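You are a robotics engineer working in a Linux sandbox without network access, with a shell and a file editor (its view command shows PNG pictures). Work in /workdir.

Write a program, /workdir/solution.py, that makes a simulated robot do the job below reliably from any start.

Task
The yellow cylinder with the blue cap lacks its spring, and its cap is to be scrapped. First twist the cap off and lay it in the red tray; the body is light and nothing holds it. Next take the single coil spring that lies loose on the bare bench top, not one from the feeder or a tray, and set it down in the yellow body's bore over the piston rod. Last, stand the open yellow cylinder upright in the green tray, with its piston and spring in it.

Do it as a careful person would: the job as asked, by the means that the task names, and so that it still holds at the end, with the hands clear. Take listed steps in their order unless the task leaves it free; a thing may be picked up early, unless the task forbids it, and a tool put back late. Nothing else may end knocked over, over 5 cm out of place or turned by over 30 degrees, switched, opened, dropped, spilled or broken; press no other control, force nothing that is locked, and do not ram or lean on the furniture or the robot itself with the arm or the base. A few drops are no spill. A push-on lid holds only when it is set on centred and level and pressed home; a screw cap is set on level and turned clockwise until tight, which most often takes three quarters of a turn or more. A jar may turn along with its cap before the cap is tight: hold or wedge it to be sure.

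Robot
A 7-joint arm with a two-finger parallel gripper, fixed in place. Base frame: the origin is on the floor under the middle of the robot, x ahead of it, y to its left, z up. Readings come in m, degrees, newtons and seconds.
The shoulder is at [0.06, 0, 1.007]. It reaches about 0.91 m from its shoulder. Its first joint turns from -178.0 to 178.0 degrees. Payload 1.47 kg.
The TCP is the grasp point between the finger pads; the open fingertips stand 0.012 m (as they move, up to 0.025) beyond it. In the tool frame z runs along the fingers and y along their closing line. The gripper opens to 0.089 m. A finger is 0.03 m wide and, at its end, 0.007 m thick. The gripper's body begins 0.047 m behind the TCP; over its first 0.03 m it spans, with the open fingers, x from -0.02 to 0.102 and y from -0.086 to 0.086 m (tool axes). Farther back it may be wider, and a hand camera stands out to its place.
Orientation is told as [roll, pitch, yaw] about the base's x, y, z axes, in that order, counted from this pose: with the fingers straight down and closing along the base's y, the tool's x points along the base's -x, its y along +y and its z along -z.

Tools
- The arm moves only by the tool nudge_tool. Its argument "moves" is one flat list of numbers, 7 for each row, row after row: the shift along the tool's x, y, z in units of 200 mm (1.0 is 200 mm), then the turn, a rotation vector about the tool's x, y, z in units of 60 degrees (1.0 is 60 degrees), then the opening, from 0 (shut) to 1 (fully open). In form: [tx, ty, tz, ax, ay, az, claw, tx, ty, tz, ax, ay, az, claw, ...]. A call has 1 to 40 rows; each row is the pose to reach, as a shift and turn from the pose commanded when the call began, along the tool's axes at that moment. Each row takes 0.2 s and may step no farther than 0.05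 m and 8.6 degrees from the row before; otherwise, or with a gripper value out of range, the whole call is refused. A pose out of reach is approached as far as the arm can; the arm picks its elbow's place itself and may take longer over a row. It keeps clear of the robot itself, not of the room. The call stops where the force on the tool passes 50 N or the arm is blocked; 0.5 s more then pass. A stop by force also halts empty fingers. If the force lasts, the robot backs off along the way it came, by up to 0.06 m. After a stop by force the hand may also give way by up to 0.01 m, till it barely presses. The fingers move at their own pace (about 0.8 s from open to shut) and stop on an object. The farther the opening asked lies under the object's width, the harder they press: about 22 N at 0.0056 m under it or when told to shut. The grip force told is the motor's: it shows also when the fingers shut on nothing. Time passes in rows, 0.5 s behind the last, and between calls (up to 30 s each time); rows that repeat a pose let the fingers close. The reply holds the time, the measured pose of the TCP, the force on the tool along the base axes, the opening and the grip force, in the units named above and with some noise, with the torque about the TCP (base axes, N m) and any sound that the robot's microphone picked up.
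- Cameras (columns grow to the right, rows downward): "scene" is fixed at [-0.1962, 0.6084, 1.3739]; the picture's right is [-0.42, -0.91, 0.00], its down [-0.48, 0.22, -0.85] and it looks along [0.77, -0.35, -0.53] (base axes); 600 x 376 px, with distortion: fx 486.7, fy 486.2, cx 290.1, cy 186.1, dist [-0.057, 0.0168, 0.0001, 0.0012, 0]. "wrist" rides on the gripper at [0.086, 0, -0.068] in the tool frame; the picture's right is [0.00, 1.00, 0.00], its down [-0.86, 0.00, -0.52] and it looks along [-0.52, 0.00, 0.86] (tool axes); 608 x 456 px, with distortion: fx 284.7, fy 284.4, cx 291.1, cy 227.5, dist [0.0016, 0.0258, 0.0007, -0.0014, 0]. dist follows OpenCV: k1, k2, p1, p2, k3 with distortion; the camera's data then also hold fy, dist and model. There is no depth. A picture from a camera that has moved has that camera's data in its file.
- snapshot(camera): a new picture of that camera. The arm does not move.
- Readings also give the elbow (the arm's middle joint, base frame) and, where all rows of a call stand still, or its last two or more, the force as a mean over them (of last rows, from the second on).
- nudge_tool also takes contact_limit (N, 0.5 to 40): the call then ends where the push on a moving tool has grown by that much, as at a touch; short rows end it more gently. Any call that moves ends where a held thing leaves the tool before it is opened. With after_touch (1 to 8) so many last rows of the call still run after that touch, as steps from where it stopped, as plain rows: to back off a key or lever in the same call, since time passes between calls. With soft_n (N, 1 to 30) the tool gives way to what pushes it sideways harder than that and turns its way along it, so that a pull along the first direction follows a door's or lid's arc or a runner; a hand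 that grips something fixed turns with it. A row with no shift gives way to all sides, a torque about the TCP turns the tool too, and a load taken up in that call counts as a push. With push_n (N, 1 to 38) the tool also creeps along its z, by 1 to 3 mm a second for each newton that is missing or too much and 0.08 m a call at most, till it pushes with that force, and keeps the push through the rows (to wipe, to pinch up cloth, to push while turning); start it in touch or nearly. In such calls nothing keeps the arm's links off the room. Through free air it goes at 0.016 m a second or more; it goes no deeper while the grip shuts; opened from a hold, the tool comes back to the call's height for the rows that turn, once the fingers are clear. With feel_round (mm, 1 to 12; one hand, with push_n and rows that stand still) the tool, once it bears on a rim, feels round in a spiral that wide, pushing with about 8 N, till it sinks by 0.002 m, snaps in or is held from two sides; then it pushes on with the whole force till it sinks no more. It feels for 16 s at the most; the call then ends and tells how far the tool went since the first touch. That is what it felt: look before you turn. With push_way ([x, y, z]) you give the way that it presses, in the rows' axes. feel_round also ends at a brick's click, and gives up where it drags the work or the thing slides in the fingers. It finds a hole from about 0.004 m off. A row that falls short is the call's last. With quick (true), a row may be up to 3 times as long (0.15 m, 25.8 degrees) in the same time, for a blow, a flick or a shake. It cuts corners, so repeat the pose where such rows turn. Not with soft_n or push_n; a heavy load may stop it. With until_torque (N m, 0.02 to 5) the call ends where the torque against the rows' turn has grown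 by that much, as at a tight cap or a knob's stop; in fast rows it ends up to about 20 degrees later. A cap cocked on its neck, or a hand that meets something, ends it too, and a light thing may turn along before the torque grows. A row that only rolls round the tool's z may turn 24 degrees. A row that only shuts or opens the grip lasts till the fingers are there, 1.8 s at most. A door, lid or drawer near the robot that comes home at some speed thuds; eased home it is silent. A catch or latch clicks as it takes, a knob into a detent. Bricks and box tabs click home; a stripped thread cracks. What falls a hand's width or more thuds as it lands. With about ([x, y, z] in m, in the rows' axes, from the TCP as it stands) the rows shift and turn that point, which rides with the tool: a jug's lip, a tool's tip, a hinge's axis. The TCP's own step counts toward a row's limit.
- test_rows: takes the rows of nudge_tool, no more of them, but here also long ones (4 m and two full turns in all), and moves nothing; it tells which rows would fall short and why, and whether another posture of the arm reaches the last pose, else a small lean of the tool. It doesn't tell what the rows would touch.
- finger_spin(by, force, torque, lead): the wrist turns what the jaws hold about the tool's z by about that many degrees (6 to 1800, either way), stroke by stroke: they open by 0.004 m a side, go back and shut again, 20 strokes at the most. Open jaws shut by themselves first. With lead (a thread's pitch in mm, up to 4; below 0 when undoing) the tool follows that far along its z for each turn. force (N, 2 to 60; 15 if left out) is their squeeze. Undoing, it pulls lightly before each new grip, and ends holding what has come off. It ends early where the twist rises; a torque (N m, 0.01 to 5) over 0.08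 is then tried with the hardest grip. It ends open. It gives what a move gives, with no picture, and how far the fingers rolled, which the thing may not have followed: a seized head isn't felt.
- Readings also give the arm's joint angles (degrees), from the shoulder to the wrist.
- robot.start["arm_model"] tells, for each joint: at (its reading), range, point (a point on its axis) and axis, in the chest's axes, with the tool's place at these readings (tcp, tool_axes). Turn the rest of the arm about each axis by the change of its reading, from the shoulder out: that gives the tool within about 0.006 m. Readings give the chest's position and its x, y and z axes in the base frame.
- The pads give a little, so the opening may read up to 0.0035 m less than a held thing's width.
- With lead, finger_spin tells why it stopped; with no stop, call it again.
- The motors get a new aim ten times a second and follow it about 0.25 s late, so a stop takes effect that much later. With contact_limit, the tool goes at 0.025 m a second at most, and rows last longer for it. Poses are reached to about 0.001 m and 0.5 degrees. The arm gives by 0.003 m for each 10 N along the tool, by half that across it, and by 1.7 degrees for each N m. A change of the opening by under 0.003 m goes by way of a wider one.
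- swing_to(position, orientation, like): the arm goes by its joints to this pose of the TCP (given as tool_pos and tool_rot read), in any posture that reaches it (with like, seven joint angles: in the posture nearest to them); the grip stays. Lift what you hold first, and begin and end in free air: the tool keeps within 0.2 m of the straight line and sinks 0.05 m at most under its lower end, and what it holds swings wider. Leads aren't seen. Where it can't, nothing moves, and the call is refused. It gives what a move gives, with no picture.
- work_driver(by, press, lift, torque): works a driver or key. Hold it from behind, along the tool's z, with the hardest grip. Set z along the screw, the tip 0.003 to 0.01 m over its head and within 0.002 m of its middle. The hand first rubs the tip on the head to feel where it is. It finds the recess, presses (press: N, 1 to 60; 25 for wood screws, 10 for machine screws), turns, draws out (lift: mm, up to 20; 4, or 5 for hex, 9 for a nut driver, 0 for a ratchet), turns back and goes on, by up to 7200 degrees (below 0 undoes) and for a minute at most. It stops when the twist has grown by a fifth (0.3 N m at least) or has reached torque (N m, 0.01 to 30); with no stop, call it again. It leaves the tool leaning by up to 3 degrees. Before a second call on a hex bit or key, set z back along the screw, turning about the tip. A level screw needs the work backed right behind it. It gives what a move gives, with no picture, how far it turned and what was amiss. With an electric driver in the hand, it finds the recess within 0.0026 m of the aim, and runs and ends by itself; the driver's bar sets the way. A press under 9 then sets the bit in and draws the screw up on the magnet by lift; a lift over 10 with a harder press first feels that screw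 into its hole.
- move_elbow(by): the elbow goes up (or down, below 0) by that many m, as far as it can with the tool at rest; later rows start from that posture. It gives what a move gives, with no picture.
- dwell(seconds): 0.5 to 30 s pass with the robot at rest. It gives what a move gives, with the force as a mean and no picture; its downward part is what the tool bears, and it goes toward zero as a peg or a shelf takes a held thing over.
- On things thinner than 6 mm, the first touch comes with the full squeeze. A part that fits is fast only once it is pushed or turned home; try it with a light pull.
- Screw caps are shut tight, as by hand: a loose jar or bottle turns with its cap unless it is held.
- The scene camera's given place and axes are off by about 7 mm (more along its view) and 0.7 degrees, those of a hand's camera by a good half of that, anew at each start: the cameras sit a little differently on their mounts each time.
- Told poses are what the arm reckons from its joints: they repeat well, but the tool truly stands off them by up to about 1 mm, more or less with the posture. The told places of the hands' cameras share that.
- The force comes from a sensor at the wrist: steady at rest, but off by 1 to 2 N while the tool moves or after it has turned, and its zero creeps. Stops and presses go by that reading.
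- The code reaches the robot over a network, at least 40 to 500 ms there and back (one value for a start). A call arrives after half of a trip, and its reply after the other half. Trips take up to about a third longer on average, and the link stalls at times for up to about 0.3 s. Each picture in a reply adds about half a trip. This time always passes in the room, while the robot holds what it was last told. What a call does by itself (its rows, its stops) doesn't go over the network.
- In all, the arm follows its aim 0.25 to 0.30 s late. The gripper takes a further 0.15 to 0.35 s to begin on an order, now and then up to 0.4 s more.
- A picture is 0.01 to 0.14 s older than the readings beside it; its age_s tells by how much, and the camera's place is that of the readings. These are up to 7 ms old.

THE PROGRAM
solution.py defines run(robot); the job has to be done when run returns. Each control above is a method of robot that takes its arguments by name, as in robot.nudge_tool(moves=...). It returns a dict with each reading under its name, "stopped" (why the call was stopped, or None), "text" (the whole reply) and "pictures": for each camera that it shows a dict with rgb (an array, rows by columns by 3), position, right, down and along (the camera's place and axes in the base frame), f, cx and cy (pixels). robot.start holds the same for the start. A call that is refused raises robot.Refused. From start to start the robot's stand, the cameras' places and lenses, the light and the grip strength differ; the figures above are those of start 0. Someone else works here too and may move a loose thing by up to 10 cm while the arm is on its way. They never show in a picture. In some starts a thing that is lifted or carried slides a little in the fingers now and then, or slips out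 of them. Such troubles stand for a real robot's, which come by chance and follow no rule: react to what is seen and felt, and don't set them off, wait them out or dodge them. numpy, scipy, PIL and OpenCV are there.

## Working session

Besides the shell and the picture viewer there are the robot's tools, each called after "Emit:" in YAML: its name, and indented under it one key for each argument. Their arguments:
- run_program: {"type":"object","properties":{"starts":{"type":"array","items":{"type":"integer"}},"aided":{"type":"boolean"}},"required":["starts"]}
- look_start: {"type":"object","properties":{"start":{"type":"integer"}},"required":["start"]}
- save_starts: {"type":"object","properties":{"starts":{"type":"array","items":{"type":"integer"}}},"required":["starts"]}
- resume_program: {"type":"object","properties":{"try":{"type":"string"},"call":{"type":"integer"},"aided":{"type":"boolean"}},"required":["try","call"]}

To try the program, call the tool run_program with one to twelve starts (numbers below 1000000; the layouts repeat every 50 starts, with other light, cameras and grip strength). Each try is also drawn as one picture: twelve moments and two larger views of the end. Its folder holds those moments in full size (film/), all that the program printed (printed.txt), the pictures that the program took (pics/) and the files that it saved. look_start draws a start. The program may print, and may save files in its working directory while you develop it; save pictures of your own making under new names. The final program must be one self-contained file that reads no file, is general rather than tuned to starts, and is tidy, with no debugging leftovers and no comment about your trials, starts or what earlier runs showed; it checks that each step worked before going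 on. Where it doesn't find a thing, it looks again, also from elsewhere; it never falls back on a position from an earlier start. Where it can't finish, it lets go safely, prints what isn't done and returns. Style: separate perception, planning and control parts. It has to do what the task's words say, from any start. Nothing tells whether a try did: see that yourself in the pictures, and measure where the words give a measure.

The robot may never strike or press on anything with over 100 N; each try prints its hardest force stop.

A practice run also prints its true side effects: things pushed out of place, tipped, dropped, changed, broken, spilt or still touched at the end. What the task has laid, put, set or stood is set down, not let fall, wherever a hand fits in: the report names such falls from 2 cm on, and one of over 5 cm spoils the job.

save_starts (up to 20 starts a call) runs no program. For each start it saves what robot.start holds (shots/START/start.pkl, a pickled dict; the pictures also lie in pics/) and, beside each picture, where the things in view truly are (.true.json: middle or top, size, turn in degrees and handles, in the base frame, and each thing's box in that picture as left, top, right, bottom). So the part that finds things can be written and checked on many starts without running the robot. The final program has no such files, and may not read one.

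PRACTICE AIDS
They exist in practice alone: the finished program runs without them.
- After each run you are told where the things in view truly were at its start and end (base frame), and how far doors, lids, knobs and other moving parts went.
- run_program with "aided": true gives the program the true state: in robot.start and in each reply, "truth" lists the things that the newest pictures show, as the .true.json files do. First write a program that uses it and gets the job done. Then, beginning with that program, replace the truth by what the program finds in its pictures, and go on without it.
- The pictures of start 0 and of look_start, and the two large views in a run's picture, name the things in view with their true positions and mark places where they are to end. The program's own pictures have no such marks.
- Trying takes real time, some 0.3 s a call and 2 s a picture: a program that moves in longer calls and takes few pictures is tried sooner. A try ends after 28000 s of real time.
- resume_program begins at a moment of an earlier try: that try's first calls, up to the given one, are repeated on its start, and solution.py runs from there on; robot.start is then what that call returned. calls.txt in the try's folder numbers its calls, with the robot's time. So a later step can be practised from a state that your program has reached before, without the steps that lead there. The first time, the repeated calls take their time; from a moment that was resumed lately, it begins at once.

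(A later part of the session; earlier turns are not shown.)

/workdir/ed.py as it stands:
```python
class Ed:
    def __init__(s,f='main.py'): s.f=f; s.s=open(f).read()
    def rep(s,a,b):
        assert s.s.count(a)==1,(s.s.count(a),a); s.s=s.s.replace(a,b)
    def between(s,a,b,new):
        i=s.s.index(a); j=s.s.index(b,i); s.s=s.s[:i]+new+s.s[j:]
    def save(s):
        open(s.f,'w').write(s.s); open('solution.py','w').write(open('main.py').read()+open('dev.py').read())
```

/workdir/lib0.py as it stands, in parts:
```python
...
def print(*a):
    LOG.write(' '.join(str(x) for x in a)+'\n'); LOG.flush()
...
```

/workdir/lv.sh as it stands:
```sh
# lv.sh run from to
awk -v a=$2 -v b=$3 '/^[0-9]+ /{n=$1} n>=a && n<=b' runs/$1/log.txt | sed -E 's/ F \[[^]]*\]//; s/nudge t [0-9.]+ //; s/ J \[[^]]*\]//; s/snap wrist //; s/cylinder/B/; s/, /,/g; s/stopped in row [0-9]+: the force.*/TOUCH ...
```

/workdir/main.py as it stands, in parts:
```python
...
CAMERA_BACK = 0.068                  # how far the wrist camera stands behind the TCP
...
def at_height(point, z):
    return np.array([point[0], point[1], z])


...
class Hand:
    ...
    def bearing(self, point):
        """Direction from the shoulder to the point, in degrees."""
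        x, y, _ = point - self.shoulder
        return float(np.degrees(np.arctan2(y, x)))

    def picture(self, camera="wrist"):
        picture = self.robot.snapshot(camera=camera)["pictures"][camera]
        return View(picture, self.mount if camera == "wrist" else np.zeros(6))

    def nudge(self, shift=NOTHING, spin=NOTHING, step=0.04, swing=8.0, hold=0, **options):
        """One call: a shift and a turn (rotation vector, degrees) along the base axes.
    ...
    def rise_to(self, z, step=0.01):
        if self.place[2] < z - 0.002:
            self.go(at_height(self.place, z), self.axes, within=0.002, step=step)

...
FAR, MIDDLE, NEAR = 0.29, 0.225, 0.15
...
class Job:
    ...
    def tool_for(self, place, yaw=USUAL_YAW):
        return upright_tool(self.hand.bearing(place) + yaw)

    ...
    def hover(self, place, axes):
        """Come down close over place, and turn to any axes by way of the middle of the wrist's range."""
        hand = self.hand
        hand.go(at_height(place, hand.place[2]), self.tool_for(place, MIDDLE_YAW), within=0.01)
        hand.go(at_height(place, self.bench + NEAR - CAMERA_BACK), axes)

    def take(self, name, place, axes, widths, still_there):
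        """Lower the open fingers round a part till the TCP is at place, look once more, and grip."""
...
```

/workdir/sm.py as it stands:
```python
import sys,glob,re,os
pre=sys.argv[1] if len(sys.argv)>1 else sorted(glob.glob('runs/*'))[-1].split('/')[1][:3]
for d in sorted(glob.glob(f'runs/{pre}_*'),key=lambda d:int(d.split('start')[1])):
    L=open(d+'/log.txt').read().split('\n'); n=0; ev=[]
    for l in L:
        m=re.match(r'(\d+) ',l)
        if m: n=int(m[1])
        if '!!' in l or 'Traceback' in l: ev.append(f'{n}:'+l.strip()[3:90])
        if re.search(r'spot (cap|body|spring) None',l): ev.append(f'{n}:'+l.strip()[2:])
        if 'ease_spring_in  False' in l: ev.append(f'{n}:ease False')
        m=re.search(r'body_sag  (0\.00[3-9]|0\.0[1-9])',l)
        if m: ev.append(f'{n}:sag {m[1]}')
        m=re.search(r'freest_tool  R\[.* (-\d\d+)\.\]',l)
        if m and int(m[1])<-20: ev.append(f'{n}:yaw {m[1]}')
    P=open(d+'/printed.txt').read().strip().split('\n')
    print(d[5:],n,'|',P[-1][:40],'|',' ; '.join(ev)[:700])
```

Emit:
run_program:
  starts: [55,56,57,58,59,60,61,62]
  aided: true

```text
start 55: the program ran to its end; ended at 214 s after 171 calls; force stops 0; side effects: none; picture: runs/028_start55/film.png
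truly, at the start (base frame, m): finished narrow-bore cylinder middle [0.488, 0.446, 0.802], turned -45.0 degrees; coil spring middle [0.516, 0.361, 0.798], turned -45.0 degrees; yellow finished cylinder bore top [0.488, 0.446, 0.793], turned -75.0 degrees; good tray top [0.629, 0.304, 0.793], turned -45.0 degrees; cylinder cap middle [0.488, 0.446, 0.814], turned -45.0 degrees; parts tray middle [0.382, 0.552, 0.802], turned -45.0 degrees; parts tray middle [0.629, 0.304, 0.802], turned -45.0 degrees
truly, at the end (base frame, m): finished narrow-bore cylinder middle [0.488, 0.446, 0.802], turned -36.0 degrees; coil spring middle [0.516, 0.361, 0.798], turned -45.0 degrees; yellow finished cylinder bore top [0.488, 0.446, 0.793], turned -66.0 degrees; good tray top [0.629, 0.304, 0.793], turned -45.0 degrees; parts tray middle [0.382, 0.552, 0.802], turned -45.0 degrees; narrow piston middle [0.488, 0.446, 0.804], turned -66.0 degrees; cylinder cap middle [0.516, 0.417, 0.795], turned 40.0 degrees; fallen cylinder cap middle [0.585, 0.782, 0.795], turned -25.0 degrees; parts tray middle [0.629, 0.304, 0.802], turned -45.0 degrees; cap feed button middle [0.802, 0.386, 0.84], slid to -0.0 (shut 0.0, open 0.004); wide-bore cylinder body middle [0.613, 0.904, 0.829], turned -30.0 degrees; wide piston middle [0.613, 0.904, 0.831], turned -45.0 degrees
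truly, parts that move: cap feed button slides from 0 (shut) to 4 (open) mm: -0 at the start, -0 to -0 on the way, -0 at the end; belt switch turns from -50 (shut) to 50 (open) degrees: 0 at the start, 0 to 0 on the way, 0 at the end; spring feed button slides from 0 (shut) to 4 (open) mm: -0 at the start, -0 to -0 on the way, -0 at the end; air valve turns from 0 (shut) to 90 (open) degrees: 90 at the start, 90 to 90 on the way, 90 at the end; test button slides from 0 (shut) to 4 (open) mm: -0 at the start, -0 to -0 on the way, -0 at the end; spring shuttle slides from 0 (shut) to 69 (open) mm: 0 at the start, 0 to 0 on the way, 0 at the end; main switch turns from 0 (shut) to 90 (open) degrees: 90 at the start, 90 to 90 on the way, 90 at the end
Trying again: the part slipped out of the fingers.
Trying again: the red tray is not seen at rest.
Trying again: the red tray is not seen at rest.
Trying again: the cap is out of reach.
Trying again: the cap is out of reach.
Trying again: the cap is out of reach.
Not done, as too many attempts failed: the cap is not in the red tray; the spring is not in the bore; the cylinder is not in the green tray.

start 56: the program ran to its end; ended at 197 s after 150 calls; force stops 0; side effects: none; picture: runs/028_start56/film.png
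truly, at the start (base frame, m): finished narrow-bore cylinder middle [0.417, 0.446, 0.802], turned -45.0 degrees; coil spring middle [0.445, 0.361, 0.798], turned -45.0 degrees; yellow finished cylinder bore top [0.417, 0.446, 0.793], turned -75.0 degrees; good tray top [0.558, 0.304, 0.793], turned -45.0 degrees; parts tray middle [0.311, 0.552, 0.802], turned -45.0 degrees; cylinder cap middle [0.417, 0.446, 0.814], turned -45.0 degrees
truly, at the end (base frame, m): finished narrow-bore cylinder middle [0.559, 0.304, 0.806], turned -59.0 degrees; coil spring middle [0.559, 0.304, 0.809], turned -68.0 degrees; yellow finished cylinder bore top [0.559, 0.304, 0.797], turned -89.0 degrees; good tray top [0.558, 0.304, 0.793], turned -45.0 degrees; narrow piston middle [0.559, 0.304, 0.808], turned -89.0 degrees; parts tray middle [0.558, 0.304, 0.802], turned -45.0 degrees; cap feed button middle [0.732, 0.386, 0.84], slid to -0.0 (shut 0.0, open 0.004); spring feed button middle [0.768, 0.349, 0.84], slid to -0.0 (shut 0.0, open 0.004); test button middle [0.805, 0.312, 0.84], slid to -0.0 (shut 0.0, open 0.004); belt switch middle [0.776, 0.43, 0.849], turned to 0.0 degrees (shut -50.0, open 50.0); air valve middle [0.822, 0.385, 0.849], turned to 90.0 degrees (shut 0.0, open 90.0); reset button middle [0.842, 0.275, 0.84], slid to -0.0 (shut 0.0, open 0.004); main switch middle [0.867, 0.34, 0.849], turned to 90.0 degrees (shut 0.0, open 90.0); emergency stop middle [0.92, 0.28, 0.862], slid to 0.0 (shut 0.0, open 0.008); tester guard lid middle [0.95, 0.427, 0.849], turned to -0.0 degrees (shut 0.0, open 100.0); wide-bore cylinder body middle [0.954, 0.173, 0.806], turned -45.0 degrees
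truly, parts that move: cap feed button slides from 0 (shut) to 4 (open) mm: -0 at the start, -0 to -0 on the way, -0 at the end; belt switch turns from -50 (shut) to 50 (open) degrees: 0 at the start, 0 to 0 on the way, 0 at the end; spring feed button slides from 0 (shut) to 4 (open) mm: -0 at the start, -0 to -0 on the way, -0 at the end; air valve turns from 0 (shut) to 90 (open) degrees: 90 at the start, 90 to 90 on the way, 90 at the end; test button slides from 0 (shut) to 4 (open) mm: -0 at the start, -0 to -0 on the way, -0 at the end; spring shuttle slides from 0 (shut) to 69 (open) mm: 0 at the start, 0 to 0 on the way, 0 at the end; reset button slides from 0 (shut) to 4 (open) mm: -0 at the start, -0 to -0 on the way, -0 at the end; main switch turns from 0 (shut) to 90 (open) degrees: 90 at the start, 90 to 90 on the way, 90 at the end
Trying again: the part slipped out of the fingers.
Trying again: the spring has moved.
Done: the cap lies in the red tray, and the cylinder with its spring stands in the green tray.

start 57: the program ran to its end; ended at 193 s after 153 calls; force stops 0; side effects: none; picture: runs/028_start57/film.png
truly, at the start (base frame, m): finished narrow-bore cylinder middle [0.523, 0.41, 0.802], turned -45.0 degrees; coil spring middle [0.551, 0.325, 0.798], turned -45.0 degrees; yellow finished cylinder bore top [0.523, 0.41, 0.793], turned -75.0 degrees; good tray top [0.665, 0.269, 0.793], turned -45.0 degrees; parts tray middle [0.665, 0.269, 0.802], turned -45.0 degrees
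truly, at the end (base frame, m): finished narrow-bore cylinder middle [0.665, 0.267, 0.806], turned -54.0 degrees; coil spring middle [0.665, 0.267, 0.809], turned -54.0 degrees; yellow finished cylinder bore top [0.665, 0.267, 0.797], turned -84.0 degrees; good tray top [0.665, 0.269, 0.793], turned -45.0 degrees; narrow piston middle [0.665, 0.267, 0.808], turned -84.0 degrees; parts tray middle [0.665, 0.269, 0.802], turned -45.0 degrees; cap feed button middle [0.838, 0.35, 0.84], slid to -0.0 (shut 0.0, open 0.004); spring feed button middle [0.875, 0.314, 0.84], slid to -0.0 (shut 0.0, open 0.004); test button middle [0.911, 0.277, 0.84], slid to -0.0 (shut 0.0, open 0.004); belt switch middle [0.882, 0.395, 0.849], turned to 0.0 degrees (shut -50.0, open 50.0); air valve middle [0.928, 0.35, 0.849], turned to 90.0 degrees (shut 0.0, open 90.0); reset button middle [0.948, 0.24, 0.84], slid to -0.0 (shut 0.0, open 0.004); emergency stop middle [1.026, 0.244, 0.862], slid to 0.0 (shut 0.0, open 0.008); cylinder cap middle [0.419, 0.517, 0.799], turned -167.0 degrees; parts tray middle [0.417, 0.516, 0.802], turned -45.0 degrees; tester guard lid middle [1.056, 0.392, 0.849], turned to -0.0 degrees (shut 0.0, open 100.0)
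truly, parts that move: cap feed button slides from 0 (shut) to 4 (open) mm: -0 at the start, -0 to -0 on the way, -0 at the end; belt switch turns from -50 (shut) to 50 (open) degrees: 0 at the start, 0 to 0 on the way, 0 at the end; spring feed button slides from 0 (shut) to 4 (open) mm: -0 at the start, -0 to -0 on the way, -0 at the end; air valve turns from 0 (shut) to 90 (open) degrees: 90 at the start, 90 to 90 on the way, 90 at the end; test button slides from 0 (shut) to 4 (open) mm: -0 at the start, -0 to -0 on the way, -0 at the end; spring shuttle slides from 0 (shut) to 69 (open) mm: 0 at the start, 0 to 0 on the way, 0 at the end; main switch turns from 0 (shut) to 90 (open) degrees: 90 at the start, 90 to 90 on the way, 90 at the end; reset button slides from 0 (shut) to 4 (open) mm: -0 at the start, -0 to -0 on the way, -0 at the end
Trying again: the part slipped out of the fingers.
Done: the cap lies in the red tray, and the cylinder with its spring stands in the green tray.

start 58: the program ran to its end; ended at 277 s after 212 calls; force stops 0; side effects: none; picture: runs/028_start58/film.png
truly, at the start (base frame, m): finished narrow-bore cylinder middle [0.453, 0.481, 0.802], turned -45.0 degrees; coil spring middle [0.481, 0.396, 0.798], turned -45.0 degrees; yellow finished cylinder bore top [0.453, 0.481, 0.793], turned -75.0 degrees; good tray top [0.594, 0.339, 0.793], turned -45.0 degrees; parts tray middle [0.594, 0.339, 0.802], turned -45.0 degrees; cylinder cap middle [0.453, 0.481, 0.814], turned -45.0 degrees; narrow piston middle [0.453, 0.481, 0.804], turned -75.0 degrees; cap feed button middle [0.767, 0.421, 0.84], slid to -0.0 (shut 0.0, open 0.004); parts tray middle [0.346, 0.587, 0.802], turned -45.0 degrees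; spring feed button middle [0.804, 0.384, 0.84], slid to -0.0 (shut 0.0, open 0.004); test button middle [0.841, 0.347, 0.84], slid to -0.0 (shut 0.0, open 0.004); belt switch middle [0.812, 0.465, 0.849], turned to 0.0 degrees (shut -50.0, open 50.0)
truly, at the end (base frame, m): finished narrow-bore cylinder middle [0.595, 0.339, 0.806], turned -25.0 degrees; coil spring middle [0.595, 0.339, 0.809], turned -16.0 degrees; yellow finished cylinder bore top [0.595, 0.339, 0.797], turned -55.0 degrees; good tray top [0.594, 0.339, 0.793], turned -45.0 degrees; narrow piston middle [0.595, 0.339, 0.808], turned -55.0 degrees; parts tray middle [0.594, 0.339, 0.802], turned -45.0 degrees; cap feed button middle [0.767, 0.421, 0.84], slid to -0.0 (shut 0.0, open 0.004); spring feed button middle [0.804, 0.384, 0.84], slid to -0.0 (shut 0.0, open 0.004); test button middle [0.841, 0.347, 0.84], slid to -0.0 (shut 0.0, open 0.004); belt switch middle [0.812, 0.465, 0.849], turned to 0.0 degrees (shut -50.0, open 50.0); reset button middle [0.878, 0.31, 0.84], slid to -0.0 (shut 0.0, open 0.004); main switch middle [0.902, 0.375, 0.849], turned to 90.0 degrees (shut 0.0, open 90.0); emergency stop middle [0.955, 0.315, 0.862], slid to 0.0 (shut 0.0, open 0.008); cylinder cap middle [0.345, 0.593, 0.814], turned 110.0 degrees; parts tray middle [0.347, 0.587, 0.802], turned -45.0 degrees; wide-bore cylinder body middle [0.989, 0.208, 0.806], turned -45.0 degrees
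truly, parts that move: cap feed button slides from 0 (shut) to 4 (open) mm: -0 at the start, -0 to -0 on the way, -0 at the end; spring feed button slides from 0 (shut) to 4 (open) mm: -0 at the start, -0 to -0 on the way, -0 at the end; test button slides from 0 (shut) to 4 (open) mm: -0 at the start, -0 to -0 on the way, -0 at the end; belt switch turns from -50 (shut) to 50 (open) degrees: 0 at the start, 0 to 0 on the way, 0 at the end; air valve turns from 0 (shut) to 90 (open) degrees: 90 at the start, 90 to 90 on the way, 90 at the end; spring shuttle slides from 0 (shut) to 69 (open) mm: 0 at the start, 0 to 0 on the way, 0 at the end; reset button slides from 0 (shut) to 4 (open) mm: -0 at the start, -0 to -0 on the way, -0 at the end; main switch turns from 0 (shut) to 90 (open) degrees: 90 at the start, 90 to 90 on the way, 90 at the end
Trying again: the part slipped out of the fingers.
Trying again: the spring has moved.
Trying again: the part slipped out of the fingers.
Done: the cap lies in the red tray, and the cylinder with its spring stands in the green tray.

start 59: the program ran to its end; ended at 205 s after 154 calls; force stops 0; side effects: none; picture: runs/028_start59/film.png
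truly, at the start (base frame, m): finished narrow-bore cylinder middle [0.523, 0.481, 0.802], turned -45.0 degrees; coil spring middle [0.552, 0.396, 0.798], turned -45.0 degrees; yellow finished cylinder bore top [0.523, 0.481, 0.793], turned -75.0 degrees; good tray top [0.665, 0.339, 0.793], turned -45.0 degrees; parts tray middle [0.417, 0.587, 0.802], turned -45.0 degrees
truly, at the end (base frame, m): finished narrow-bore cylinder middle [0.665, 0.34, 0.806], turned -54.0 degrees; coil spring middle [0.665, 0.34, 0.809], turned -6.0 degrees; yellow finished cylinder bore top [0.665, 0.34, 0.797], turned -84.0 degrees; good tray top [0.665, 0.339, 0.793], turned -45.0 degrees; narrow piston middle [0.665, 0.34, 0.808], turned -84.0 degrees; parts tray middle [0.665, 0.339, 0.802], turned -45.0 degrees; cap feed button middle [0.838, 0.421, 0.84], slid to -0.0 (shut 0.0, open 0.004); spring feed button middle [0.875, 0.384, 0.84], slid to -0.0 (shut 0.0, open 0.004); test button middle [0.911, 0.347, 0.84], slid to -0.0 (shut 0.0, open 0.004); belt switch middle [0.882, 0.465, 0.849], turned to 0.0 degrees (shut -50.0, open 50.0); air valve middle [0.928, 0.42, 0.849], turned to 90.0 degrees (shut 0.0, open 90.0); reset button middle [0.948, 0.31, 0.84], slid to -0.0 (shut 0.0, open 0.004); main switch middle [0.973, 0.375, 0.849], turned to 90.0 degrees (shut 0.0, open 90.0); cylinder cap middle [0.436, 0.568, 0.799], turned 94.0 degrees; emergency stop middle [1.026, 0.315, 0.862], slid to 0.0 (shut 0.0, open 0.008); parts tray middle [0.417, 0.587, 0.802], turned -45.0 degrees
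truly, parts that move: cap feed button slides from 0 (shut) to 4 (open) mm: -0 at the start, -0 to -0 on the way, -0 at the end; belt switch turns from -50 (shut) to 50 (open) degrees: 0 at the start, 0 to 0 on the way, 0 at the end; spring feed button slides from 0 (shut) to 4 (open) mm: -0 at the start, -0 to -0 on the way, -0 at the end; air valve turns from 0 (shut) to 90 (open) degrees: 90 at the start, 90 to 90 on the way, 90 at the end; test button slides from 0 (shut) to 4 (open) mm: -0 at the start, -0 to -0 on the way, -0 at the end; spring shuttle slides from 0 (shut) to 69 (open) mm: 0 at the start, 0 to 0 on the way, 0 at the end; reset button slides from 0 (shut) to 4 (open) mm: -0 at the start, -0 to -0 on the way, -0 at the end; main switch turns from 0 (shut) to 90 (open) degrees: 90 at the start, 90 to 90 on the way, 90 at the end
Trying again: the part slipped out of the fingers.
Trying again: the spring has moved.
Done: the cap lies in the red tray, and the cylinder with its spring stands in the green tray.

start 60: the program ran to its end; ended at 234 s after 136 calls; force stops 0; side effects: none; picture: runs/028_start60/film.png
truly, at the start (base frame, m): finished narrow-bore cylinder middle [0.452, 0.41, 0.802], turned -45.0 degrees; coil spring middle [0.481, 0.325, 0.798], turned -45.0 degrees; yellow finished cylinder bore top [0.452, 0.41, 0.793], turned -75.0 degrees; good tray top [0.594, 0.269, 0.793], turned -45.0 degrees; parts tray middle [0.594, 0.269, 0.802], turned -45.0 degrees; cylinder cap middle [0.452, 0.41, 0.814], turned -45.0 degrees
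truly, at the end (base frame, m): finished narrow-bore cylinder middle [0.594, 0.268, 0.806], turned -42.0 degrees; coil spring middle [0.594, 0.268, 0.809], turned -39.0 degrees; yellow finished cylinder bore top [0.594, 0.268, 0.797], turned -72.0 degrees; good tray top [0.594, 0.269, 0.793], turned -45.0 degrees; narrow piston middle [0.594, 0.268, 0.808], turned -72.0 degrees; parts tray middle [0.594, 0.269, 0.802], turned -45.0 degrees; cap feed button middle [0.767, 0.35, 0.84], slid to -0.0 (shut 0.0, open 0.004); test button middle [0.841, 0.277, 0.84], slid to -0.0 (shut 0.0, open 0.004); belt switch middle [0.812, 0.395, 0.849], turned to 0.0 degrees (shut -50.0, open 50.0); reset button middle [0.877, 0.24, 0.84], slid to -0.0 (shut 0.0, open 0.004); main switch middle [0.902, 0.304, 0.849], turned to 90.0 degrees (shut 0.0, open 90.0); cylinder cap middle [0.382, 0.503, 0.799], turned -129.0 degrees; emergency stop middle [0.955, 0.244, 0.862], slid to 0.0 (shut 0.0, open 0.008); parts tray middle [0.346, 0.516, 0.802], turned -45.0 degrees; wide-bore cylinder body middle [0.989, 0.138, 0.806], turned -45.0 degrees
truly, parts that move: spring feed button slides from 0 (shut) to 4 (open) mm: -0 at the start, -0 to -0 on the way, -0 at the end; air valve turns from 0 (shut) to 90 (open) degrees: 90 at the start, 90 to 90 on the way, 90 at the end; test button slides from 0 (shut) to 4 (open) mm: -0 at the start, -0 to -0 on the way, -0 at the end; cap feed button slides from 0 (shut) to 4 (open) mm: -0 at the start, -0 to -0 on the way, -0 at the end; belt switch turns from -50 (shut) to 50 (open) degrees: 0 at the start, 0 to 0 on the way, 0 at the end; spring shuttle slides from 0 (shut) to 69 (open) mm: 0 at the start, 0 to 0 on the way, 0 at the end; main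 switch turns from 0 (shut) to 90 (open) degrees: 90 at the start, 90 to 90 on the way, 90 at the end; reset button slides from 0 (shut) to 4 (open) mm: -0 at the start, -0 to -0 on the way, -0 at the end
Trying again: the part slipped out of the fingers.
Done: the cap lies in the red tray, and the cylinder with its spring stands in the green tray.

start 61: the program ran to its end; ended at 202 s after 157 calls; force stops 0; side effects: none; picture: runs/028_start61/film.png
truly, at the start (base frame, m): finished narrow-bore cylinder middle [0.488, 0.446, 0.802], turned -45.0 degrees; coil spring middle [0.516, 0.361, 0.798], turned -45.0 degrees; yellow finished cylinder bore top [0.488, 0.446, 0.793], turned -75.0 degrees; good tray top [0.629, 0.304, 0.793], turned -45.0 degrees; cylinder cap middle [0.488, 0.446, 0.814], turned -45.0 degrees; parts tray middle [0.382, 0.552, 0.802], turned -45.0 degrees; parts tray middle [0.629, 0.304, 0.802], turned -45.0 degrees
truly, at the end (base frame, m): finished narrow-bore cylinder middle [0.629, 0.303, 0.806], turned -40.0 degrees; coil spring middle [0.629, 0.303, 0.809], turned 34.0 degrees; yellow finished cylinder bore top [0.629, 0.303, 0.797], turned -70.0 degrees; good tray top [0.629, 0.304, 0.793], turned -45.0 degrees; narrow piston middle [0.629, 0.303, 0.808], turned -70.0 degrees; parts tray middle [0.629, 0.304, 0.802], turned -45.0 degrees; cap feed button middle [0.802, 0.386, 0.84], slid to -0.0 (shut 0.0, open 0.004); test button middle [0.876, 0.312, 0.84], slid to -0.0 (shut 0.0, open 0.004); belt switch middle [0.847, 0.43, 0.849], turned to 0.0 degrees (shut -50.0, open 50.0); reset button middle [0.913, 0.275, 0.84], slid to -0.0 (shut 0.0, open 0.004); main switch middle [0.937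, 0.34, 0.849], turned to 90.0 degrees (shut 0.0, open 90.0); emergency stop middle [0.991, 0.28, 0.862], slid to 0.0 (shut 0.0, open 0.008); cylinder cap middle [0.383, 0.552, 0.799], turned 51.0 degrees; parts tray middle [0.382, 0.552, 0.802], turned -45.0 degrees; tester guard lid middle [1.021, 0.427, 0.849], turned to -0.0 degrees (shut 0.0, open 100.0); wide-bore cylinder body middle [1.025, 0.173, 0.806], turned -45.0 degrees
truly, parts that move: cap feed button slides from 0 (shut) to 4 (open) mm: -0 at the start, -0 to -0 on the way, -0 at the end; belt switch turns from -50 (shut) to 50 (open) degrees: 0 at the start, 0 to 0 on the way, 0 at the end; spring feed button slides from 0 (shut) to 4 (open) mm: -0 at the start, -0 to -0 on the way, -0 at the end; air valve turns from 0 (shut) to 90 (open) degrees: 90 at the start, 90 to 90 on the way, 90 at the end; test button slides from 0 (shut) to 4 (open) mm: -0 at the start, -0 to -0 on the way, -0 at the end; spring shuttle slides from 0 (shut) to 69 (open) mm: 0 at the start, 0 to 0 on the way, 0 at the end; reset button slides from 0 (shut) to 4 (open) mm: -0 at the start, -0 to -0 on the way, -0 at the end; main switch turns from 0 (shut) to 90 (open) degrees: 90 at the start, 90 to 90 on the way, 90 at the end
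Trying again: the part slipped out of the fingers.
Trying again: the part slipped out of the fingers.
Done: the cap lies in the red tray, and the cylinder with its spring stands in the green tray.

start 62: the program ran to its end; ended at 226 s after 190 calls; force stops 0; side effects: none; picture: runs/028_start62/film.png
truly, at the start (base frame, m): finished narrow-bore cylinder middle [0.417, 0.446, 0.802], turned -45.0 degrees; coil spring middle [0.445, 0.361, 0.798], turned -45.0 degrees; yellow finished cylinder bore top [0.417, 0.446, 0.793], turned -75.0 degrees; good tray top [0.558, 0.304, 0.793], turned -45.0 degrees; parts tray middle [0.558, 0.304, 0.802], turned -45.0 degrees
truly, at the end (base frame, m): finished narrow-bore cylinder middle [0.558, 0.302, 0.806], turned -41.0 degrees; coil spring middle [0.558, 0.303, 0.809], turned -79.0 degrees; yellow finished cylinder bore top [0.558, 0.302, 0.797], turned -71.0 degrees; good tray top [0.558, 0.304, 0.793], turned -45.0 degrees; narrow piston middle [0.558, 0.303, 0.808], turned -71.0 degrees; parts tray middle [0.558, 0.304, 0.802], turned -45.0 degrees; cap feed button middle [0.732, 0.386, 0.84], slid to -0.0 (shut 0.0, open 0.004); test button middle [0.805, 0.312, 0.84], slid to -0.0 (shut 0.0, open 0.004); belt switch middle [0.776, 0.43, 0.849], turned to 0.0 degrees (shut -50.0, open 50.0); reset button middle [0.842, 0.275, 0.84], slid to -0.0 (shut 0.0, open 0.004); main switch middle [0.867, 0.34, 0.849], turned to 90.0 degrees (shut 0.0, open 90.0); cylinder cap middle [0.331, 0.56, 0.799], turned 157.0 degrees; emergency stop middle [0.92, 0.28, 0.862], slid to 0.0 (shut 0.0, open 0.008); parts tray middle [0.311, 0.552, 0.802], turned -45.0 degrees; tester guard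 lid middle [0.95, 0.427, 0.849], turned to -0.0 degrees (shut 0.0, open 100.0); wide-bore cylinder body middle [0.954, 0.173, 0.806], turned -45.0 degrees
truly, parts that move: cap feed button slides from 0 (shut) to 4 (open) mm: -0 at the start, -0 to -0 on the way, -0 at the end; belt switch turns from -50 (shut) to 50 (open) degrees: 0 at the start, 0 to 0 on the way, 0 at the end; spring feed button slides from 0 (shut) to 4 (open) mm: -0 at the start, -0 to -0 on the way, -0 at the end; air valve turns from 0 (shut) to 90 (open) degrees: 90 at the start, 90 to 90 on the way, 90 at the end; spring shuttle slides from 0 (shut) to 69 (open) mm: 0 at the start, 0 to 0 on the way, 0 at the end; test button slides from 0 (shut) to 4 (open) mm: -0 at the start, -0 to -0 on the way, -0 at the end; main switch turns from 0 (shut) to 90 (open) degrees: 90 at the start, 90 to 90 on the way, 90 at the end; reset button slides from 0 (shut) to 4 (open) mm: -0 at the start, -0 to -0 on the way, -0 at the end
Trying again: the part slipped out of the fingers.
Trying again: the spring has moved.
Done: the cap lies in the red tray, and the cylinder with its spring stands in the green tray.
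```

```bash
cd /workdir && python3 sm.py 028; ./lv.sh 028_start55 44 130
```

```text
028_start55 166 | Not done, as too many attempts failed: t | 49:ECT cap!! 0 5 ; 50:scrap_cap Setback('the part slipped out of the fingers') ; 94:scrap_cap Setback('the red tray is not seen at rest') ; 138:scrap_cap Setback('the red tray is not seen at rest') ; 150:take_fallen_cap Setback('the cap is out of reach') ; 150:scrap_cap Setback('the cap is out of reach') ; 157:take_fallen_cap Setback('the cap is out of reach') ; 157:scrap_cap Setback('the cap is out of reach') ; 164:take_fallen_cap Setback('the cap is out of reach') ; 164:scrap_cap Setback('the cap is out of reach')
028_start56 145 | Done: the cap lies in the red tray, and  | 47:ECT cap!! 2 4 ; 48:scrap_cap Setback('the part slipped out of the fingers') ; 71:fit_spring Setback('the spring has moved') ; 80:spot spring None
028_start57 150 | Done: the cap lies in the red tray, and  | 51:scrap_cap Setback('the part slipped out of the fingers')
028_start58 209 | Done: the cap lies in the red tray, and  | 48:scrap_cap Setback('the part slipped out of the fingers') ; 90:fit_spring Setback('the spring has moved') ; 115:fit_spring Setback('the part slipped out of the fingers')
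028_start59 152 | Done: the cap lies in the red tray, and  | 53:scrap_cap Setback('the part slipped out of the fingers') ; 75:fit_spring Setback('the spring has moved')
028_start60 131 | Done: the cap lies in the red tray, and  | 49:ECT cap!! 2 4 ; 50:scrap_cap Setback('the part slipped out of the fingers')
028_start61 152 | Done: the cap lies in the red tray, and  | 47:ECT cap!! 0 3 ; 48:scrap_cap Setback('the part slipped out of the fingers') ; 66:scrap_cap Setback('the part slipped out of the fingers')
028_start62 188 | Done: the cap lies in the red tray, and  | 61:scrap_cap Setback('the part slipped out of the fingers') ; 106:fit_spring Setback('the spring has moved') ; 115:spot spring None
44 [0.49,0.4446,0.8384] [-0.1,-0.1,0.9] w 0.0396 g 24.6   
45 [0.4899,0.4443,0.8498] [-0.1,0.0,0.9] w 0.0396 g 24.5   
46  B[0.488,0.445,0.802]t0 cap[0.488,0.445,0.826]t0 spring[0.516,0.361,0.798]t0
   > body_sag  -0.0019
   > body_stands_at  True
47 [0.4896,0.4448,0.8599] [-0.1,0.0,0.9] w 0.0396 g 25.0   
48 [0.4608,0.4744,0.8598] [0.0,0.0,4.9] w 0.0396 g 24.7   
49  B[0.488,0.445,0.802]t0 cap[0.459,0.474,0.836]t0 spring[0.516,0.361,0.798]t0
   > spot red tray Thing([0.3894 0.5451 0.7905],[0.389 0.545 0.788 0.108 0.1  ])
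   INJECT cap!! 0 5
50 [0.4449,0.4867,0.8691] [-0.2,-33.7,6.7] w 0.02 g 0.1   
   !! scrap_cap Setback('the part slipped out of the fingers')
51 [0.4449,0.4866,0.8722] [-0.2,-33.7,6.7] w 0.02 g 0.1   
52 [0.3892,0.545,0.948] [0.4,-0.1,13.9] w 0.02 g 0.2   
53  B[0.489,0.445,0.802]t0 cap[0.514,0.421,0.805]t49 spring[0.516,0.361,0.798]t0
   > spot red tray Thing([0.3825 0.5519 0.7905],[0.383 0.552 0.787 0.108 0.12 ])
   > cap_is_scrapped  False
54 [0.3891,0.5447,0.948] [0.3,0.1,13.8] w 0.0522 g 0.0   
55 [0.4999,0.4442,0.948] [0.1,0.1,-38.5] w 0.0522 g 0.1   
56  B[0.489,0.445,0.802]t0 cap[0.514,0.421,0.805]t49 spring[0.516,0.361,0.798]t0
   > spot cap Thing([0.5193 0.4165 0.7953],[-0.89   0.173 -0.422])
57 [0.5745,0.3736,0.9478] [0.1,-0.1,-37.9] w 0.0522 g 0.2   
58  B[0.489,0.445,0.802]t0 cap[0.514,0.421,0.805]t49 spring[0.516,0.361,0.798]t0
   > spot cap Thing([0.5158 0.4213 0.807 ],[-0.994  0.097 -0.052])
59 [0.5162,0.4213,0.9476] [0.2,-0.3,-137.5] w 0.0522 g 0.1   
60 [0.5165,0.4214,0.8724] [0.1,0.0,174.4] w 0.0522 g 0.0   
61 [0.5267,0.4206,0.8726] [-0.4,0.1,174.6] w 0.0522 g 0.0   
62 [0.5281,0.4195,0.8725] [-0.4,0.1,174.6] w 0.0522 g 0.0   
63 [0.528,0.419,0.8195] [-0.4,0.1,174.6] w 0.0522 g 0.1 {'contact_limit': 3.0}  
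64 [0.5283,0.4201,0.8183] [-0.4,0.1,174.6] w 0.0522 g 0.1   
65  B[0.489,0.445,0.802]t0 cap[0.514,0.421,0.805]t49 spring[0.516,0.361,0.798]t0
66 [0.5281,0.42,0.8184] [-0.4,0.1,174.6] w 0.0396 g 24.9   
67 [0.5281,0.42,0.8185] [-0.4,0.1,174.6] w 0.0396 g 24.8   
   > take_fallen_cap  0.028
68 [0.5278,0.4197,0.8308] [-0.4,0.1,174.6] w 0.0396 g 24.9   
69 [0.5284,0.4199,0.8583] [-0.4,0.1,174.6] w 0.0396 g 25.2   
70 [0.4691,0.4727,0.8576] [-0.4,0.1,19.6] w 0.0396 g 24.1   
71 [0.4685,0.474,0.859] [-0.4,0.1,19.6] w 0.0396 g 24.7   
72 [0.4685,0.4739,0.8589] [-0.4,0.1,19.6] w 0.0396 g 25.2   
73 [0.4686,0.4739,0.8589] [-0.4,0.1,19.6] w 0.0396 g 24.7   
74 [0.4685,0.4739,0.8589] [-0.4,0.1,19.6] w 0.0396 g 24.8   
75 [0.4686,0.4739,0.8589] [-0.4,0.1,19.6] w 0.0396 g 24.8   
76  B[0.489,0.445,0.802]t0 cap[0.482,0.478,0.845]t49 spring[0.516,0.361,0.798]t0
   > spot red tray None
77 [0.4677,0.4743,0.8588] [-0.4,0.1,19.6] w 0.0396 g 24.7   
78  B[0.489,0.445,0.802]t0 cap[0.481,0.479,0.845]t49 spring[0.516,0.361,0.798]t0
   > spot red tray Thing([0.3914 0.5441 0.7905],[0.391 0.544 0.79  0.107 0.092])
79 [0.4663,0.4745,0.8577] [0.0,-0.2,19.6] w 0.0396 g 24.7   
80  B[0.489,0.445,0.802]t0 cap[0.479,0.479,0.844]t50 spring[0.516,0.361,0.798]t0
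   > spot red tray None
81 [0.4655,0.475,0.8583] [0.0,-0.1,19.6] w 0.0396 g 24.1   
82  B[0.489,0.445,0.802]t0 cap[0.478,0.479,0.844]t50 spring[0.516,0.361,0.798]t0
   > spot red tray None
83 [0.463,0.4772,0.8583] [-0.1,-0.2,19.6] w 0.0396 g 24.8   
84  B[0.489,0.445,0.802]t0 cap[0.477,0.481,0.845]t50 spring[0.516,0.361,0.798]t0
   > spot red tray Thing([0.3899 0.5461 0.7905],[0.39  0.546 0.784 0.106 0.097])
85 [0.4614,0.4771,0.8583] [0.0,-0.2,19.6] w 0.0396 g 24.9   
86  B[0.489,0.445,0.802]t0 cap[0.475,0.482,0.844]t50 spring[0.516,0.361,0.798]t0
   > spot red tray Thing([0.3894 0.5467 0.7905],[0.389 0.547 0.786 0.106 0.099])
87 [0.4598,0.4791,0.8572] [0.0,-0.2,20.1] w 0.0396 g 24.5   
88  B[0.489,0.445,0.802]t0 cap[0.473,0.484,0.843]t50 spring[0.516,0.361,0.798]t0
   > spot red tray Thing([0.389  0.5475 0.7905],[0.389 0.548 0.784 0.106 0.101])
89 [0.4599,0.4791,0.8573] [0.0,-0.2,20.1] w 0.0396 g 24.7   
90  B[0.489,0.445,0.802]t0 cap[0.473,0.484,0.843]t50 spring[0.516,0.361,0.798]t0
   > spot red tray None
91 [0.4599,0.4791,0.8573] [0.0,-0.2,20.1] w 0.0396 g 24.9   
92  B[0.489,0.445,0.802]t0 cap[0.473,0.484,0.843]t50 spring[0.516,0.361,0.798]t0
   > spot red tray Thing([0.3889 0.5475 0.7905],[0.389 0.548 0.786 0.106 0.101])
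93 [0.4598,0.4791,0.8573] [0.0,-0.2,20.1] w 0.0396 g 25.0   
94  B[0.489,0.445,0.802]t0 cap[0.473,0.484,0.843]t50 spring[0.516,0.361,0.798]t0
   > spot red tray Thing([0.3892 0.5477 0.7905],[0.389 0.548 0.786 0.107 0.101])
   !! scrap_cap Setback('the red tray is not seen at rest')
95 [0.528,0.4198,0.8573] [0.2,0.0,174.4] w 0.0396 g 24.7   
96 [0.5282,0.4198,0.8185] [0.2,0.0,174.3] w 0.0396 g 25.3 {'contact_limit': 2.0} TOUCH
97 [0.5282,0.4198,0.8185] [0.2,0.0,174.3] w 0.0503 g 0.0   
98 [0.5279,0.4194,0.8724] [0.2,0.0,174.3] w 0.0503 g 0.1   
99 [0.4039,0.5344,0.9401] [0.0,-0.1,30.8] w 0.0503 g 0.0   
100  B[0.488,0.445,0.802]t0 cap[0.508,0.416,0.803]t35 spring[0.516,0.361,0.798]t0
   > spot red tray Thing([0.3828 0.5526 0.7905],[0.383 0.553 0.787 0.107 0.12 ])
   > cap_is_scrapped  False
101 [0.404,0.5342,0.9401] [0.0,-0.1,30.8] w 0.0514 g 0.1   
102 [0.4046,0.5327,0.94] [0.0,-0.1,30.3] w 0.0514 g 0.0   
103  B[0.488,0.445,0.802]t0 cap[0.508,0.416,0.803]t35 spring[0.516,0.361,0.798]t0
   > spot cap Thing([0.518  0.4111 0.7943],[ 0.504 -0.562  0.656])
104 [0.4046,0.5328,0.94] [0.0,-0.1,30.3] w 0.0514 g 0.0   
105 [0.518,0.4114,0.872] [0.3,-0.4,132.2] w 0.0514 g 0.0   
106 [0.5219,0.4072,0.8717] [0.0,0.1,131.6] w 0.0514 g 0.1   
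107 [0.5227,0.4071,0.8198] [0.1,0.1,131.6] w 0.0514 g 0.1 {'contact_limit': 3.0}  
108 [0.5214,0.4064,0.8188] [0.0,0.1,131.6] w 0.0514 g 0.0   
109  B[0.488,0.445,0.802]t0 cap[0.508,0.416,0.803]t35 spring[0.516,0.361,0.798]t0
110 [0.5214,0.4064,0.8188] [0.0,0.1,131.6] w 0.0396 g 24.9   
111 [0.5214,0.4064,0.8188] [0.0,0.1,131.6] w 0.0396 g 24.6   
   > take_fallen_cap  0.028
112 [0.5216,0.4062,0.8311] [0.0,0.2,131.6] w 0.0396 g 24.8   
113 [0.5217,0.4062,0.8582] [0.0,0.1,131.6] w 0.0396 g 24.8   
114 [0.4638,0.4672,0.8578] [-0.3,-0.2,18.0] w 0.0396 g 25.2   
115 [0.4637,0.4674,0.8579] [-0.3,-0.2,18.0] w 0.0396 g 24.6   
116 [0.4637,0.4674,0.8578] [-0.3,-0.2,18.0] w 0.0396 g 25.2   
117 [0.4637,0.4674,0.8578] [-0.3,-0.2,18.0] w 0.0396 g 24.4   
118 [0.4637,0.4674,0.8579] [-0.3,-0.2,18.0] w 0.0396 g 24.9   
119 [0.4637,0.4674,0.8578] [-0.3,-0.2,18.0] w 0.0396 g 24.9   
120  B[0.488,0.446,0.802]t0 cap[0.478,0.471,0.841]t30 spring[0.516,0.361,0.798]t0
   > spot red tray None
121 [0.462,0.468,0.8578] [-0.3,-0.2,18.0] w 0.0396 g 24.8   
122  B[0.488,0.446,0.802]t0 cap[0.476,0.472,0.841]t30 spring[0.516,0.361,0.798]t0
   > spot red tray None
123 [0.4601,0.4696,0.8579] [-0.3,-0.2,18.5] w 0.0396 g 24.8   
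124  B[0.488,0.446,0.802]t0 cap[0.474,0.473,0.841]t30 spring[0.516,0.361,0.798]t0
   > spot red tray None
125 [0.4585,0.4711,0.8568] [-0.3,-0.2,18.5] w 0.0396 g 25.3   
126  B[0.488,0.446,0.802]t0 cap[0.472,0.475,0.84]t30 spring[0.516,0.361,0.798]t0
   > spot red tray None
127 [0.4569,0.4726,0.8569] [-0.3,-0.2,19.0] w 0.0396 g 24.5   
128  B[0.488,0.446,0.802]t0 cap[0.471,0.477,0.84]t30 spring[0.516,0.361,0.798]t0
   > spot red tray None
129 [0.4549,0.4741,0.8567] [-0.3,-0.1,19.0] w 0.0396 g 24.7   
130  B[0.488,0.446,0.802]t0 cap[0.469,0.478,0.84]t30 spring[0.516,0.361,0.798]t0
   > spot red tray None
```

```bash
cd /workdir && ./lv.sh 028_start58 44 75; grep -n "^\(69\|70\|71\|72\) " runs/028_start55/log.txt | cut -c1-200; python3 -c "
import pickle,glob
s=pickle.load(open(sorted(glob.glob('shots/*/start.pkl'))[0],'rb')); print(s['arm_model']['range'])"
```

```text
44 [0.4539,0.4814,0.8394] [-0.1,0.2,-9.3] w 0.0396 g 28.1   
45 [0.4541,0.4819,0.8515] [-0.1,0.2,-9.3] w 0.0396 g 27.9   
46  B[0.454,0.481,0.802]t0 cap[0.454,0.482,0.827]t0 spring[0.481,0.396,0.798]t0
   > body_sag  -0.0024
   > body_stands_at  True
47 [0.4541,0.4814,0.8603] [0.0,0.2,-9.4] w 0.0396 g 27.7   
   INJECT cap! 0 3
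48 [0.4456,0.4909,0.8655] [0.0,-0.1,-3.1] w 0.02 g 0.1   
   !! scrap_cap Setback('the part slipped out of the fingers')
49 [0.4458,0.4916,0.8731] [0.0,-0.1,-3.1] w 0.0196 g 0.0   
50 [0.3461,0.5875,0.9484] [0.1,0.0,19.1] w 0.02 g 0.0   
51  B[0.454,0.481,0.802]t0 cap[0.425,0.486,0.81]t90 spring[0.481,0.396,0.798]t0
   > spot red tray Thing([0.3468 0.5885 0.791 ],[0.347 0.589 0.786 0.108 0.119])
   > cap_is_scrapped  False
52 [0.3456,0.5879,0.9479] [0.0,0.0,19.2] w 0.052 g 0.0   
53 [0.5005,0.4484,0.9479] [0.0,0.2,-37.8] w 0.052 g 0.1   
54  B[0.454,0.481,0.802]t0 cap[0.425,0.486,0.81]t90 spring[0.481,0.396,0.798]t0
   > spot cap Thing([0.4241 0.4877 0.8036],[-0.935  0.35   0.055])
55 [0.4798,0.444,0.9486] [0.0,0.0,-38.3] w 0.052 g 0.0   
56  B[0.454,0.481,0.802]t0 cap[0.425,0.486,0.81]t90 spring[0.481,0.396,0.798]t0
   > spot cap Thing([0.4257 0.4876 0.8043],[-0.934  0.357 -0.034])
57 [0.4255,0.4881,0.9478] [0.1,-0.1,-126.9] w 0.052 g 0.1   
58 [0.427,0.4872,0.8732] [0.2,-0.3,-20.9] w 0.052 g 0.1   
59 [0.4254,0.4881,0.873] [0.2,-0.3,-21.1] w 0.052 g 0.1   
60 [0.4248,0.4878,0.8199] [0.1,-0.3,-21.1] w 0.052 g 0.1 {'contact_limit': 3.0}  
61 [0.4256,0.4874,0.8195] [0.2,-0.3,-21.1] w 0.052 g 0.0   
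62  B[0.454,0.481,0.802]t0 cap[0.425,0.486,0.81]t90 spring[0.481,0.396,0.798]t0
63 [0.4256,0.4873,0.8194] [0.2,-0.3,-21.1] w 0.0396 g 27.9   
64 [0.4256,0.4873,0.8194] [0.2,-0.3,-21.1] w 0.0396 g 27.7   
   > take_fallen_cap  0.028
65 [0.4253,0.487,0.8316] [0.2,-0.3,-21.1] w 0.0396 g 27.7   
66 [0.4255,0.4871,0.859] [0.2,-0.3,-21.1] w 0.0396 g 27.6   
67 [0.3459,0.5894,0.8595] [-0.1,0.2,19.1] w 0.0396 g 27.7   
68  B[0.454,0.48,0.802]t0 cap[0.346,0.589,0.851]t89 spring[0.481,0.396,0.798]t0
   > spot red tray Thing([0.3468 0.5882 0.791 ],[0.347 0.588 0.787 0.107 0.118])
69 [0.3467,0.5891,0.8225] [-0.2,0.2,19.0] w 0.0396 g 27.3 {'contact_limit': 2.0} TOUCH
70 [0.3467,0.5891,0.8225] [-0.2,0.2,19.5] w 0.0504 g 0.1   
   > scrap_cap  None
71 [0.3466,0.5884,0.8731] [-0.1,0.2,19.5] w 0.0504 g 0.1   
72 [0.3454,0.5884,0.9475] [0.1,0.0,19.1] w 0.0504 g 0.0   
73  B[0.454,0.48,0.802]t0 cap[0.345,0.593,0.814]t90 spring[0.481,0.396,0.798]t0
   > spot red tray Thing([0.3471 0.5886 0.791 ],[0.347 0.589 0.785 0.108 0.119])
   > cap_is_scrapped  True
74 [0.454,0.482,0.9477] [0.1,0.0,5.4] w 0.0504 g 0.1   
75  B[0.454,0.48,0.802]t0 cap[0.345,0.593,0.814]t90 spring[0.481,0.396,0.798]t0
   > spot body Thing([0.4538 0.4811 0.791 ],0.2090)
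103:69 nudge t 104.9 [0.5284, 0.4199, 0.8583] [-0.4, 0.1, 174.6] F [0.0, 0.1, -0.4] w 0.0396 g 25.2 J [54, -16, 41]   
104:70 nudge t 110.7 [0.4691, 0.4727, 0.8576] [-0.4, 0.1, 19.6] F [1.9, 0.0, -2.0] w 0.0396 g 24.1 J [94, -102, 175]   
105:71 nudge t 112.3 [0.4685, 0.474, 0.859] [-0.4, 0.1, 19.6] F [2.1, 0.0, -2.0] w 0.0396 g 24.7 J [94, -102, 175]   
106:72 nudge t 113.2 [0.4685, 0.4739, 0.8589] [-0.4, 0.1, 19.6] F [2.0, 0.0, -2.0] w 0.0396 g 25.2 J [94, -102, 175]   
[[-175.0, 175.0], [-116.0, 118.0], [-175.0, 175.0], [-3.0, 181.0], [-175.0, 175.0], [-95.0, 178.0], [-175.0, 175.0]]
```

View /workdir/runs/028_start58/film.png

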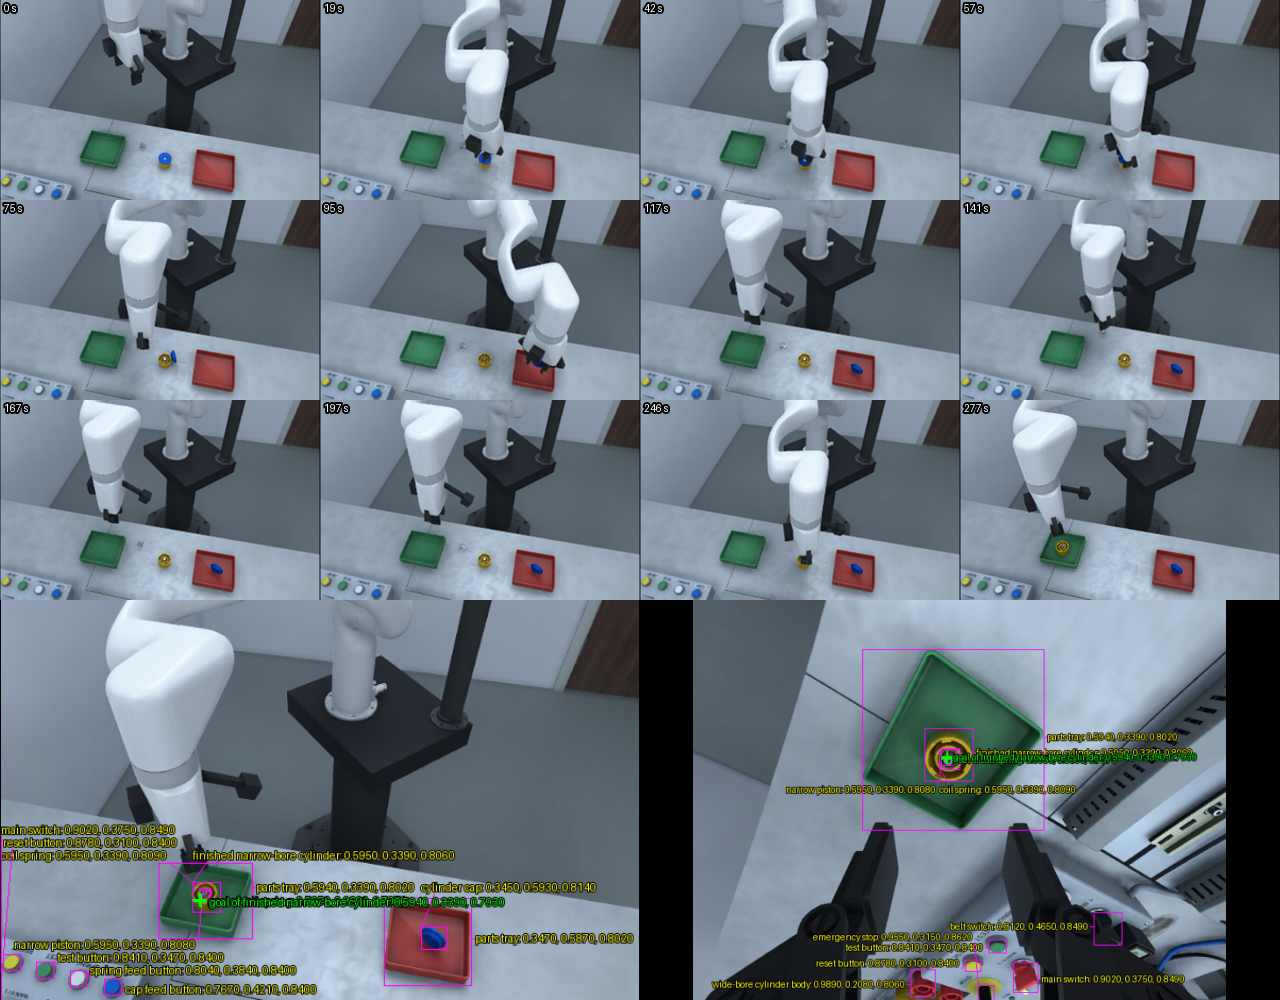

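```bash
cd /workdir && cat > e9.py <<'EOF'
from ed import Ed
e=Ed()
e.rep('''    def go(self, place, axes, within=0.003, step=0.04, swing=8.0):
        """Move through free air, and correct till the measured pose is close; tells whether it is."""
        for _ in range(6):
            shift = place - self.place
            spin = Rotation.from_matrix(axes @ self.axes.T).as_rotvec(degrees=True)
''','''    def spin_to(self, place, axes):
        """The turn to a pose, in degrees; the long way round where the wrist's range asks for it."""
        spin = Rotation.from_matrix(axes @ self.axes.T).as_rotvec(degrees=True)
        wrist = self.reading["joint angles"][6] - spin[2] + self.bearing(place) - self.bearing(self.place)
        if abs(wrist) > 185 and abs(spin[2]) > 20:
            return spin * (1 - 360 / np.linalg.norm(spin))
        return spin

    def go(self, place, axes, within=0.003, step=0.04):
        """Move through free air, and correct till the measured pose is close; tells whether it is."""
        for _ in range(6):
            shift, spin = place - self.place, self.spin_to(place, axes)
''')
e.rep("if self.nudge(shift, spin, step, swing):","if self.nudge(shift, spin, step):")
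e.between('    def hover(self, place, axes):','    def take(self, name','')
e.rep('''    def look(self, place, height, axes=None, beyond=0.0):
        """A picture with the TCP over place, or that far beyond it, and the camera at this height."""
        hand, z = self.hand, self.bench + height - CAMERA_BACK
        axes = self.tool_for(place) if axes is None else axes
        hand.rise_to(min(z, self.bench + NEAR - CAMERA_BACK))
        hand.go(at_height(place - beyond * axes[:, 0], z), axes, within=0.005)
        return hand.picture()
''','''    def hover(self, place, height, axes):
        """Bring the TCP over place, with the camera at this height."""
        self.hand.rise_to(self.bench + NEAR - CAMERA_BACK)
        self.hand.go(at_height(place, self.bench + height - CAMERA_BACK), axes, within=0.005)

    def look(self, place, height, axes=None, beyond=0.0):
        """A picture with the TCP over place, or that far beyond it, and the camera at this height."""
        axes = self.tool_for(place) if axes is None else axes
        self.hover(place - beyond * axes[:, 0], height, axes)
        return self.hand.picture()
''')
e.rep("self.hover(cap.place, axes)","self.hover(cap.place, NEAR, axes)")
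e.rep("self.hover(grip, axes)","self.hover(grip, NEAR, axes)")
e.save()
EOF
PYTHONPATH=. python3 e9.py && grep -n "swing=\|self.look(\|self.locate(" main.py && sed -n '/# Handling/,/def take(/p' main.py
```

```text
572:    def nudge(self, shift=NOTHING, spin=NOTHING, step=0.04, swing=8.0, hold=0, **options):
642:        self.nudge(spin=degrees * UP, swing=6.0, push_n=force)
785:            yield self.look(place, FAR, self.tool_for(place, yaw))
801:            view = self.look(self.places[name], height, axes, beyond)
811:        return self.locate(name, MIDDLE, self.tool_for(self.places[name], -90), steady=0.02, beyond=0.07)
839:            thing, _ = self.locate(name, NEAR, axes)
941:            view = self.look(top + axes @ [x, y, 0], height + BODY_H + CAP_RIM, axes)
960:        tray, view = self.locate("red tray", MIDDLE, steady=0.01)
995:        rough, _ = self.locate("cap", MIDDLE, steady=0.02)
997:        top = self.locate("cap", rough.place[2] - self.bench + 0.14, axes)[0].place
1028:        self.locate("body", MIDDLE, steady=0.02)
1029:        view = self.look(self.places["body"], NEAR, beyond=0.035)
1047:        body, _ = self.locate("body", NEAR, axes)
1055:        body, view = self.locate("body", MIDDLE, steady=0.02)
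1153:        hand.nudge((leaning - axes) @ foot, -10 * np.cross(UP, ahead), swing=2.5)
1160:        tray, view = self.locate("green tray", MIDDLE, steady=0.01)
    # Handling

    def take(self, name, place, axes, widths, still_there):
```

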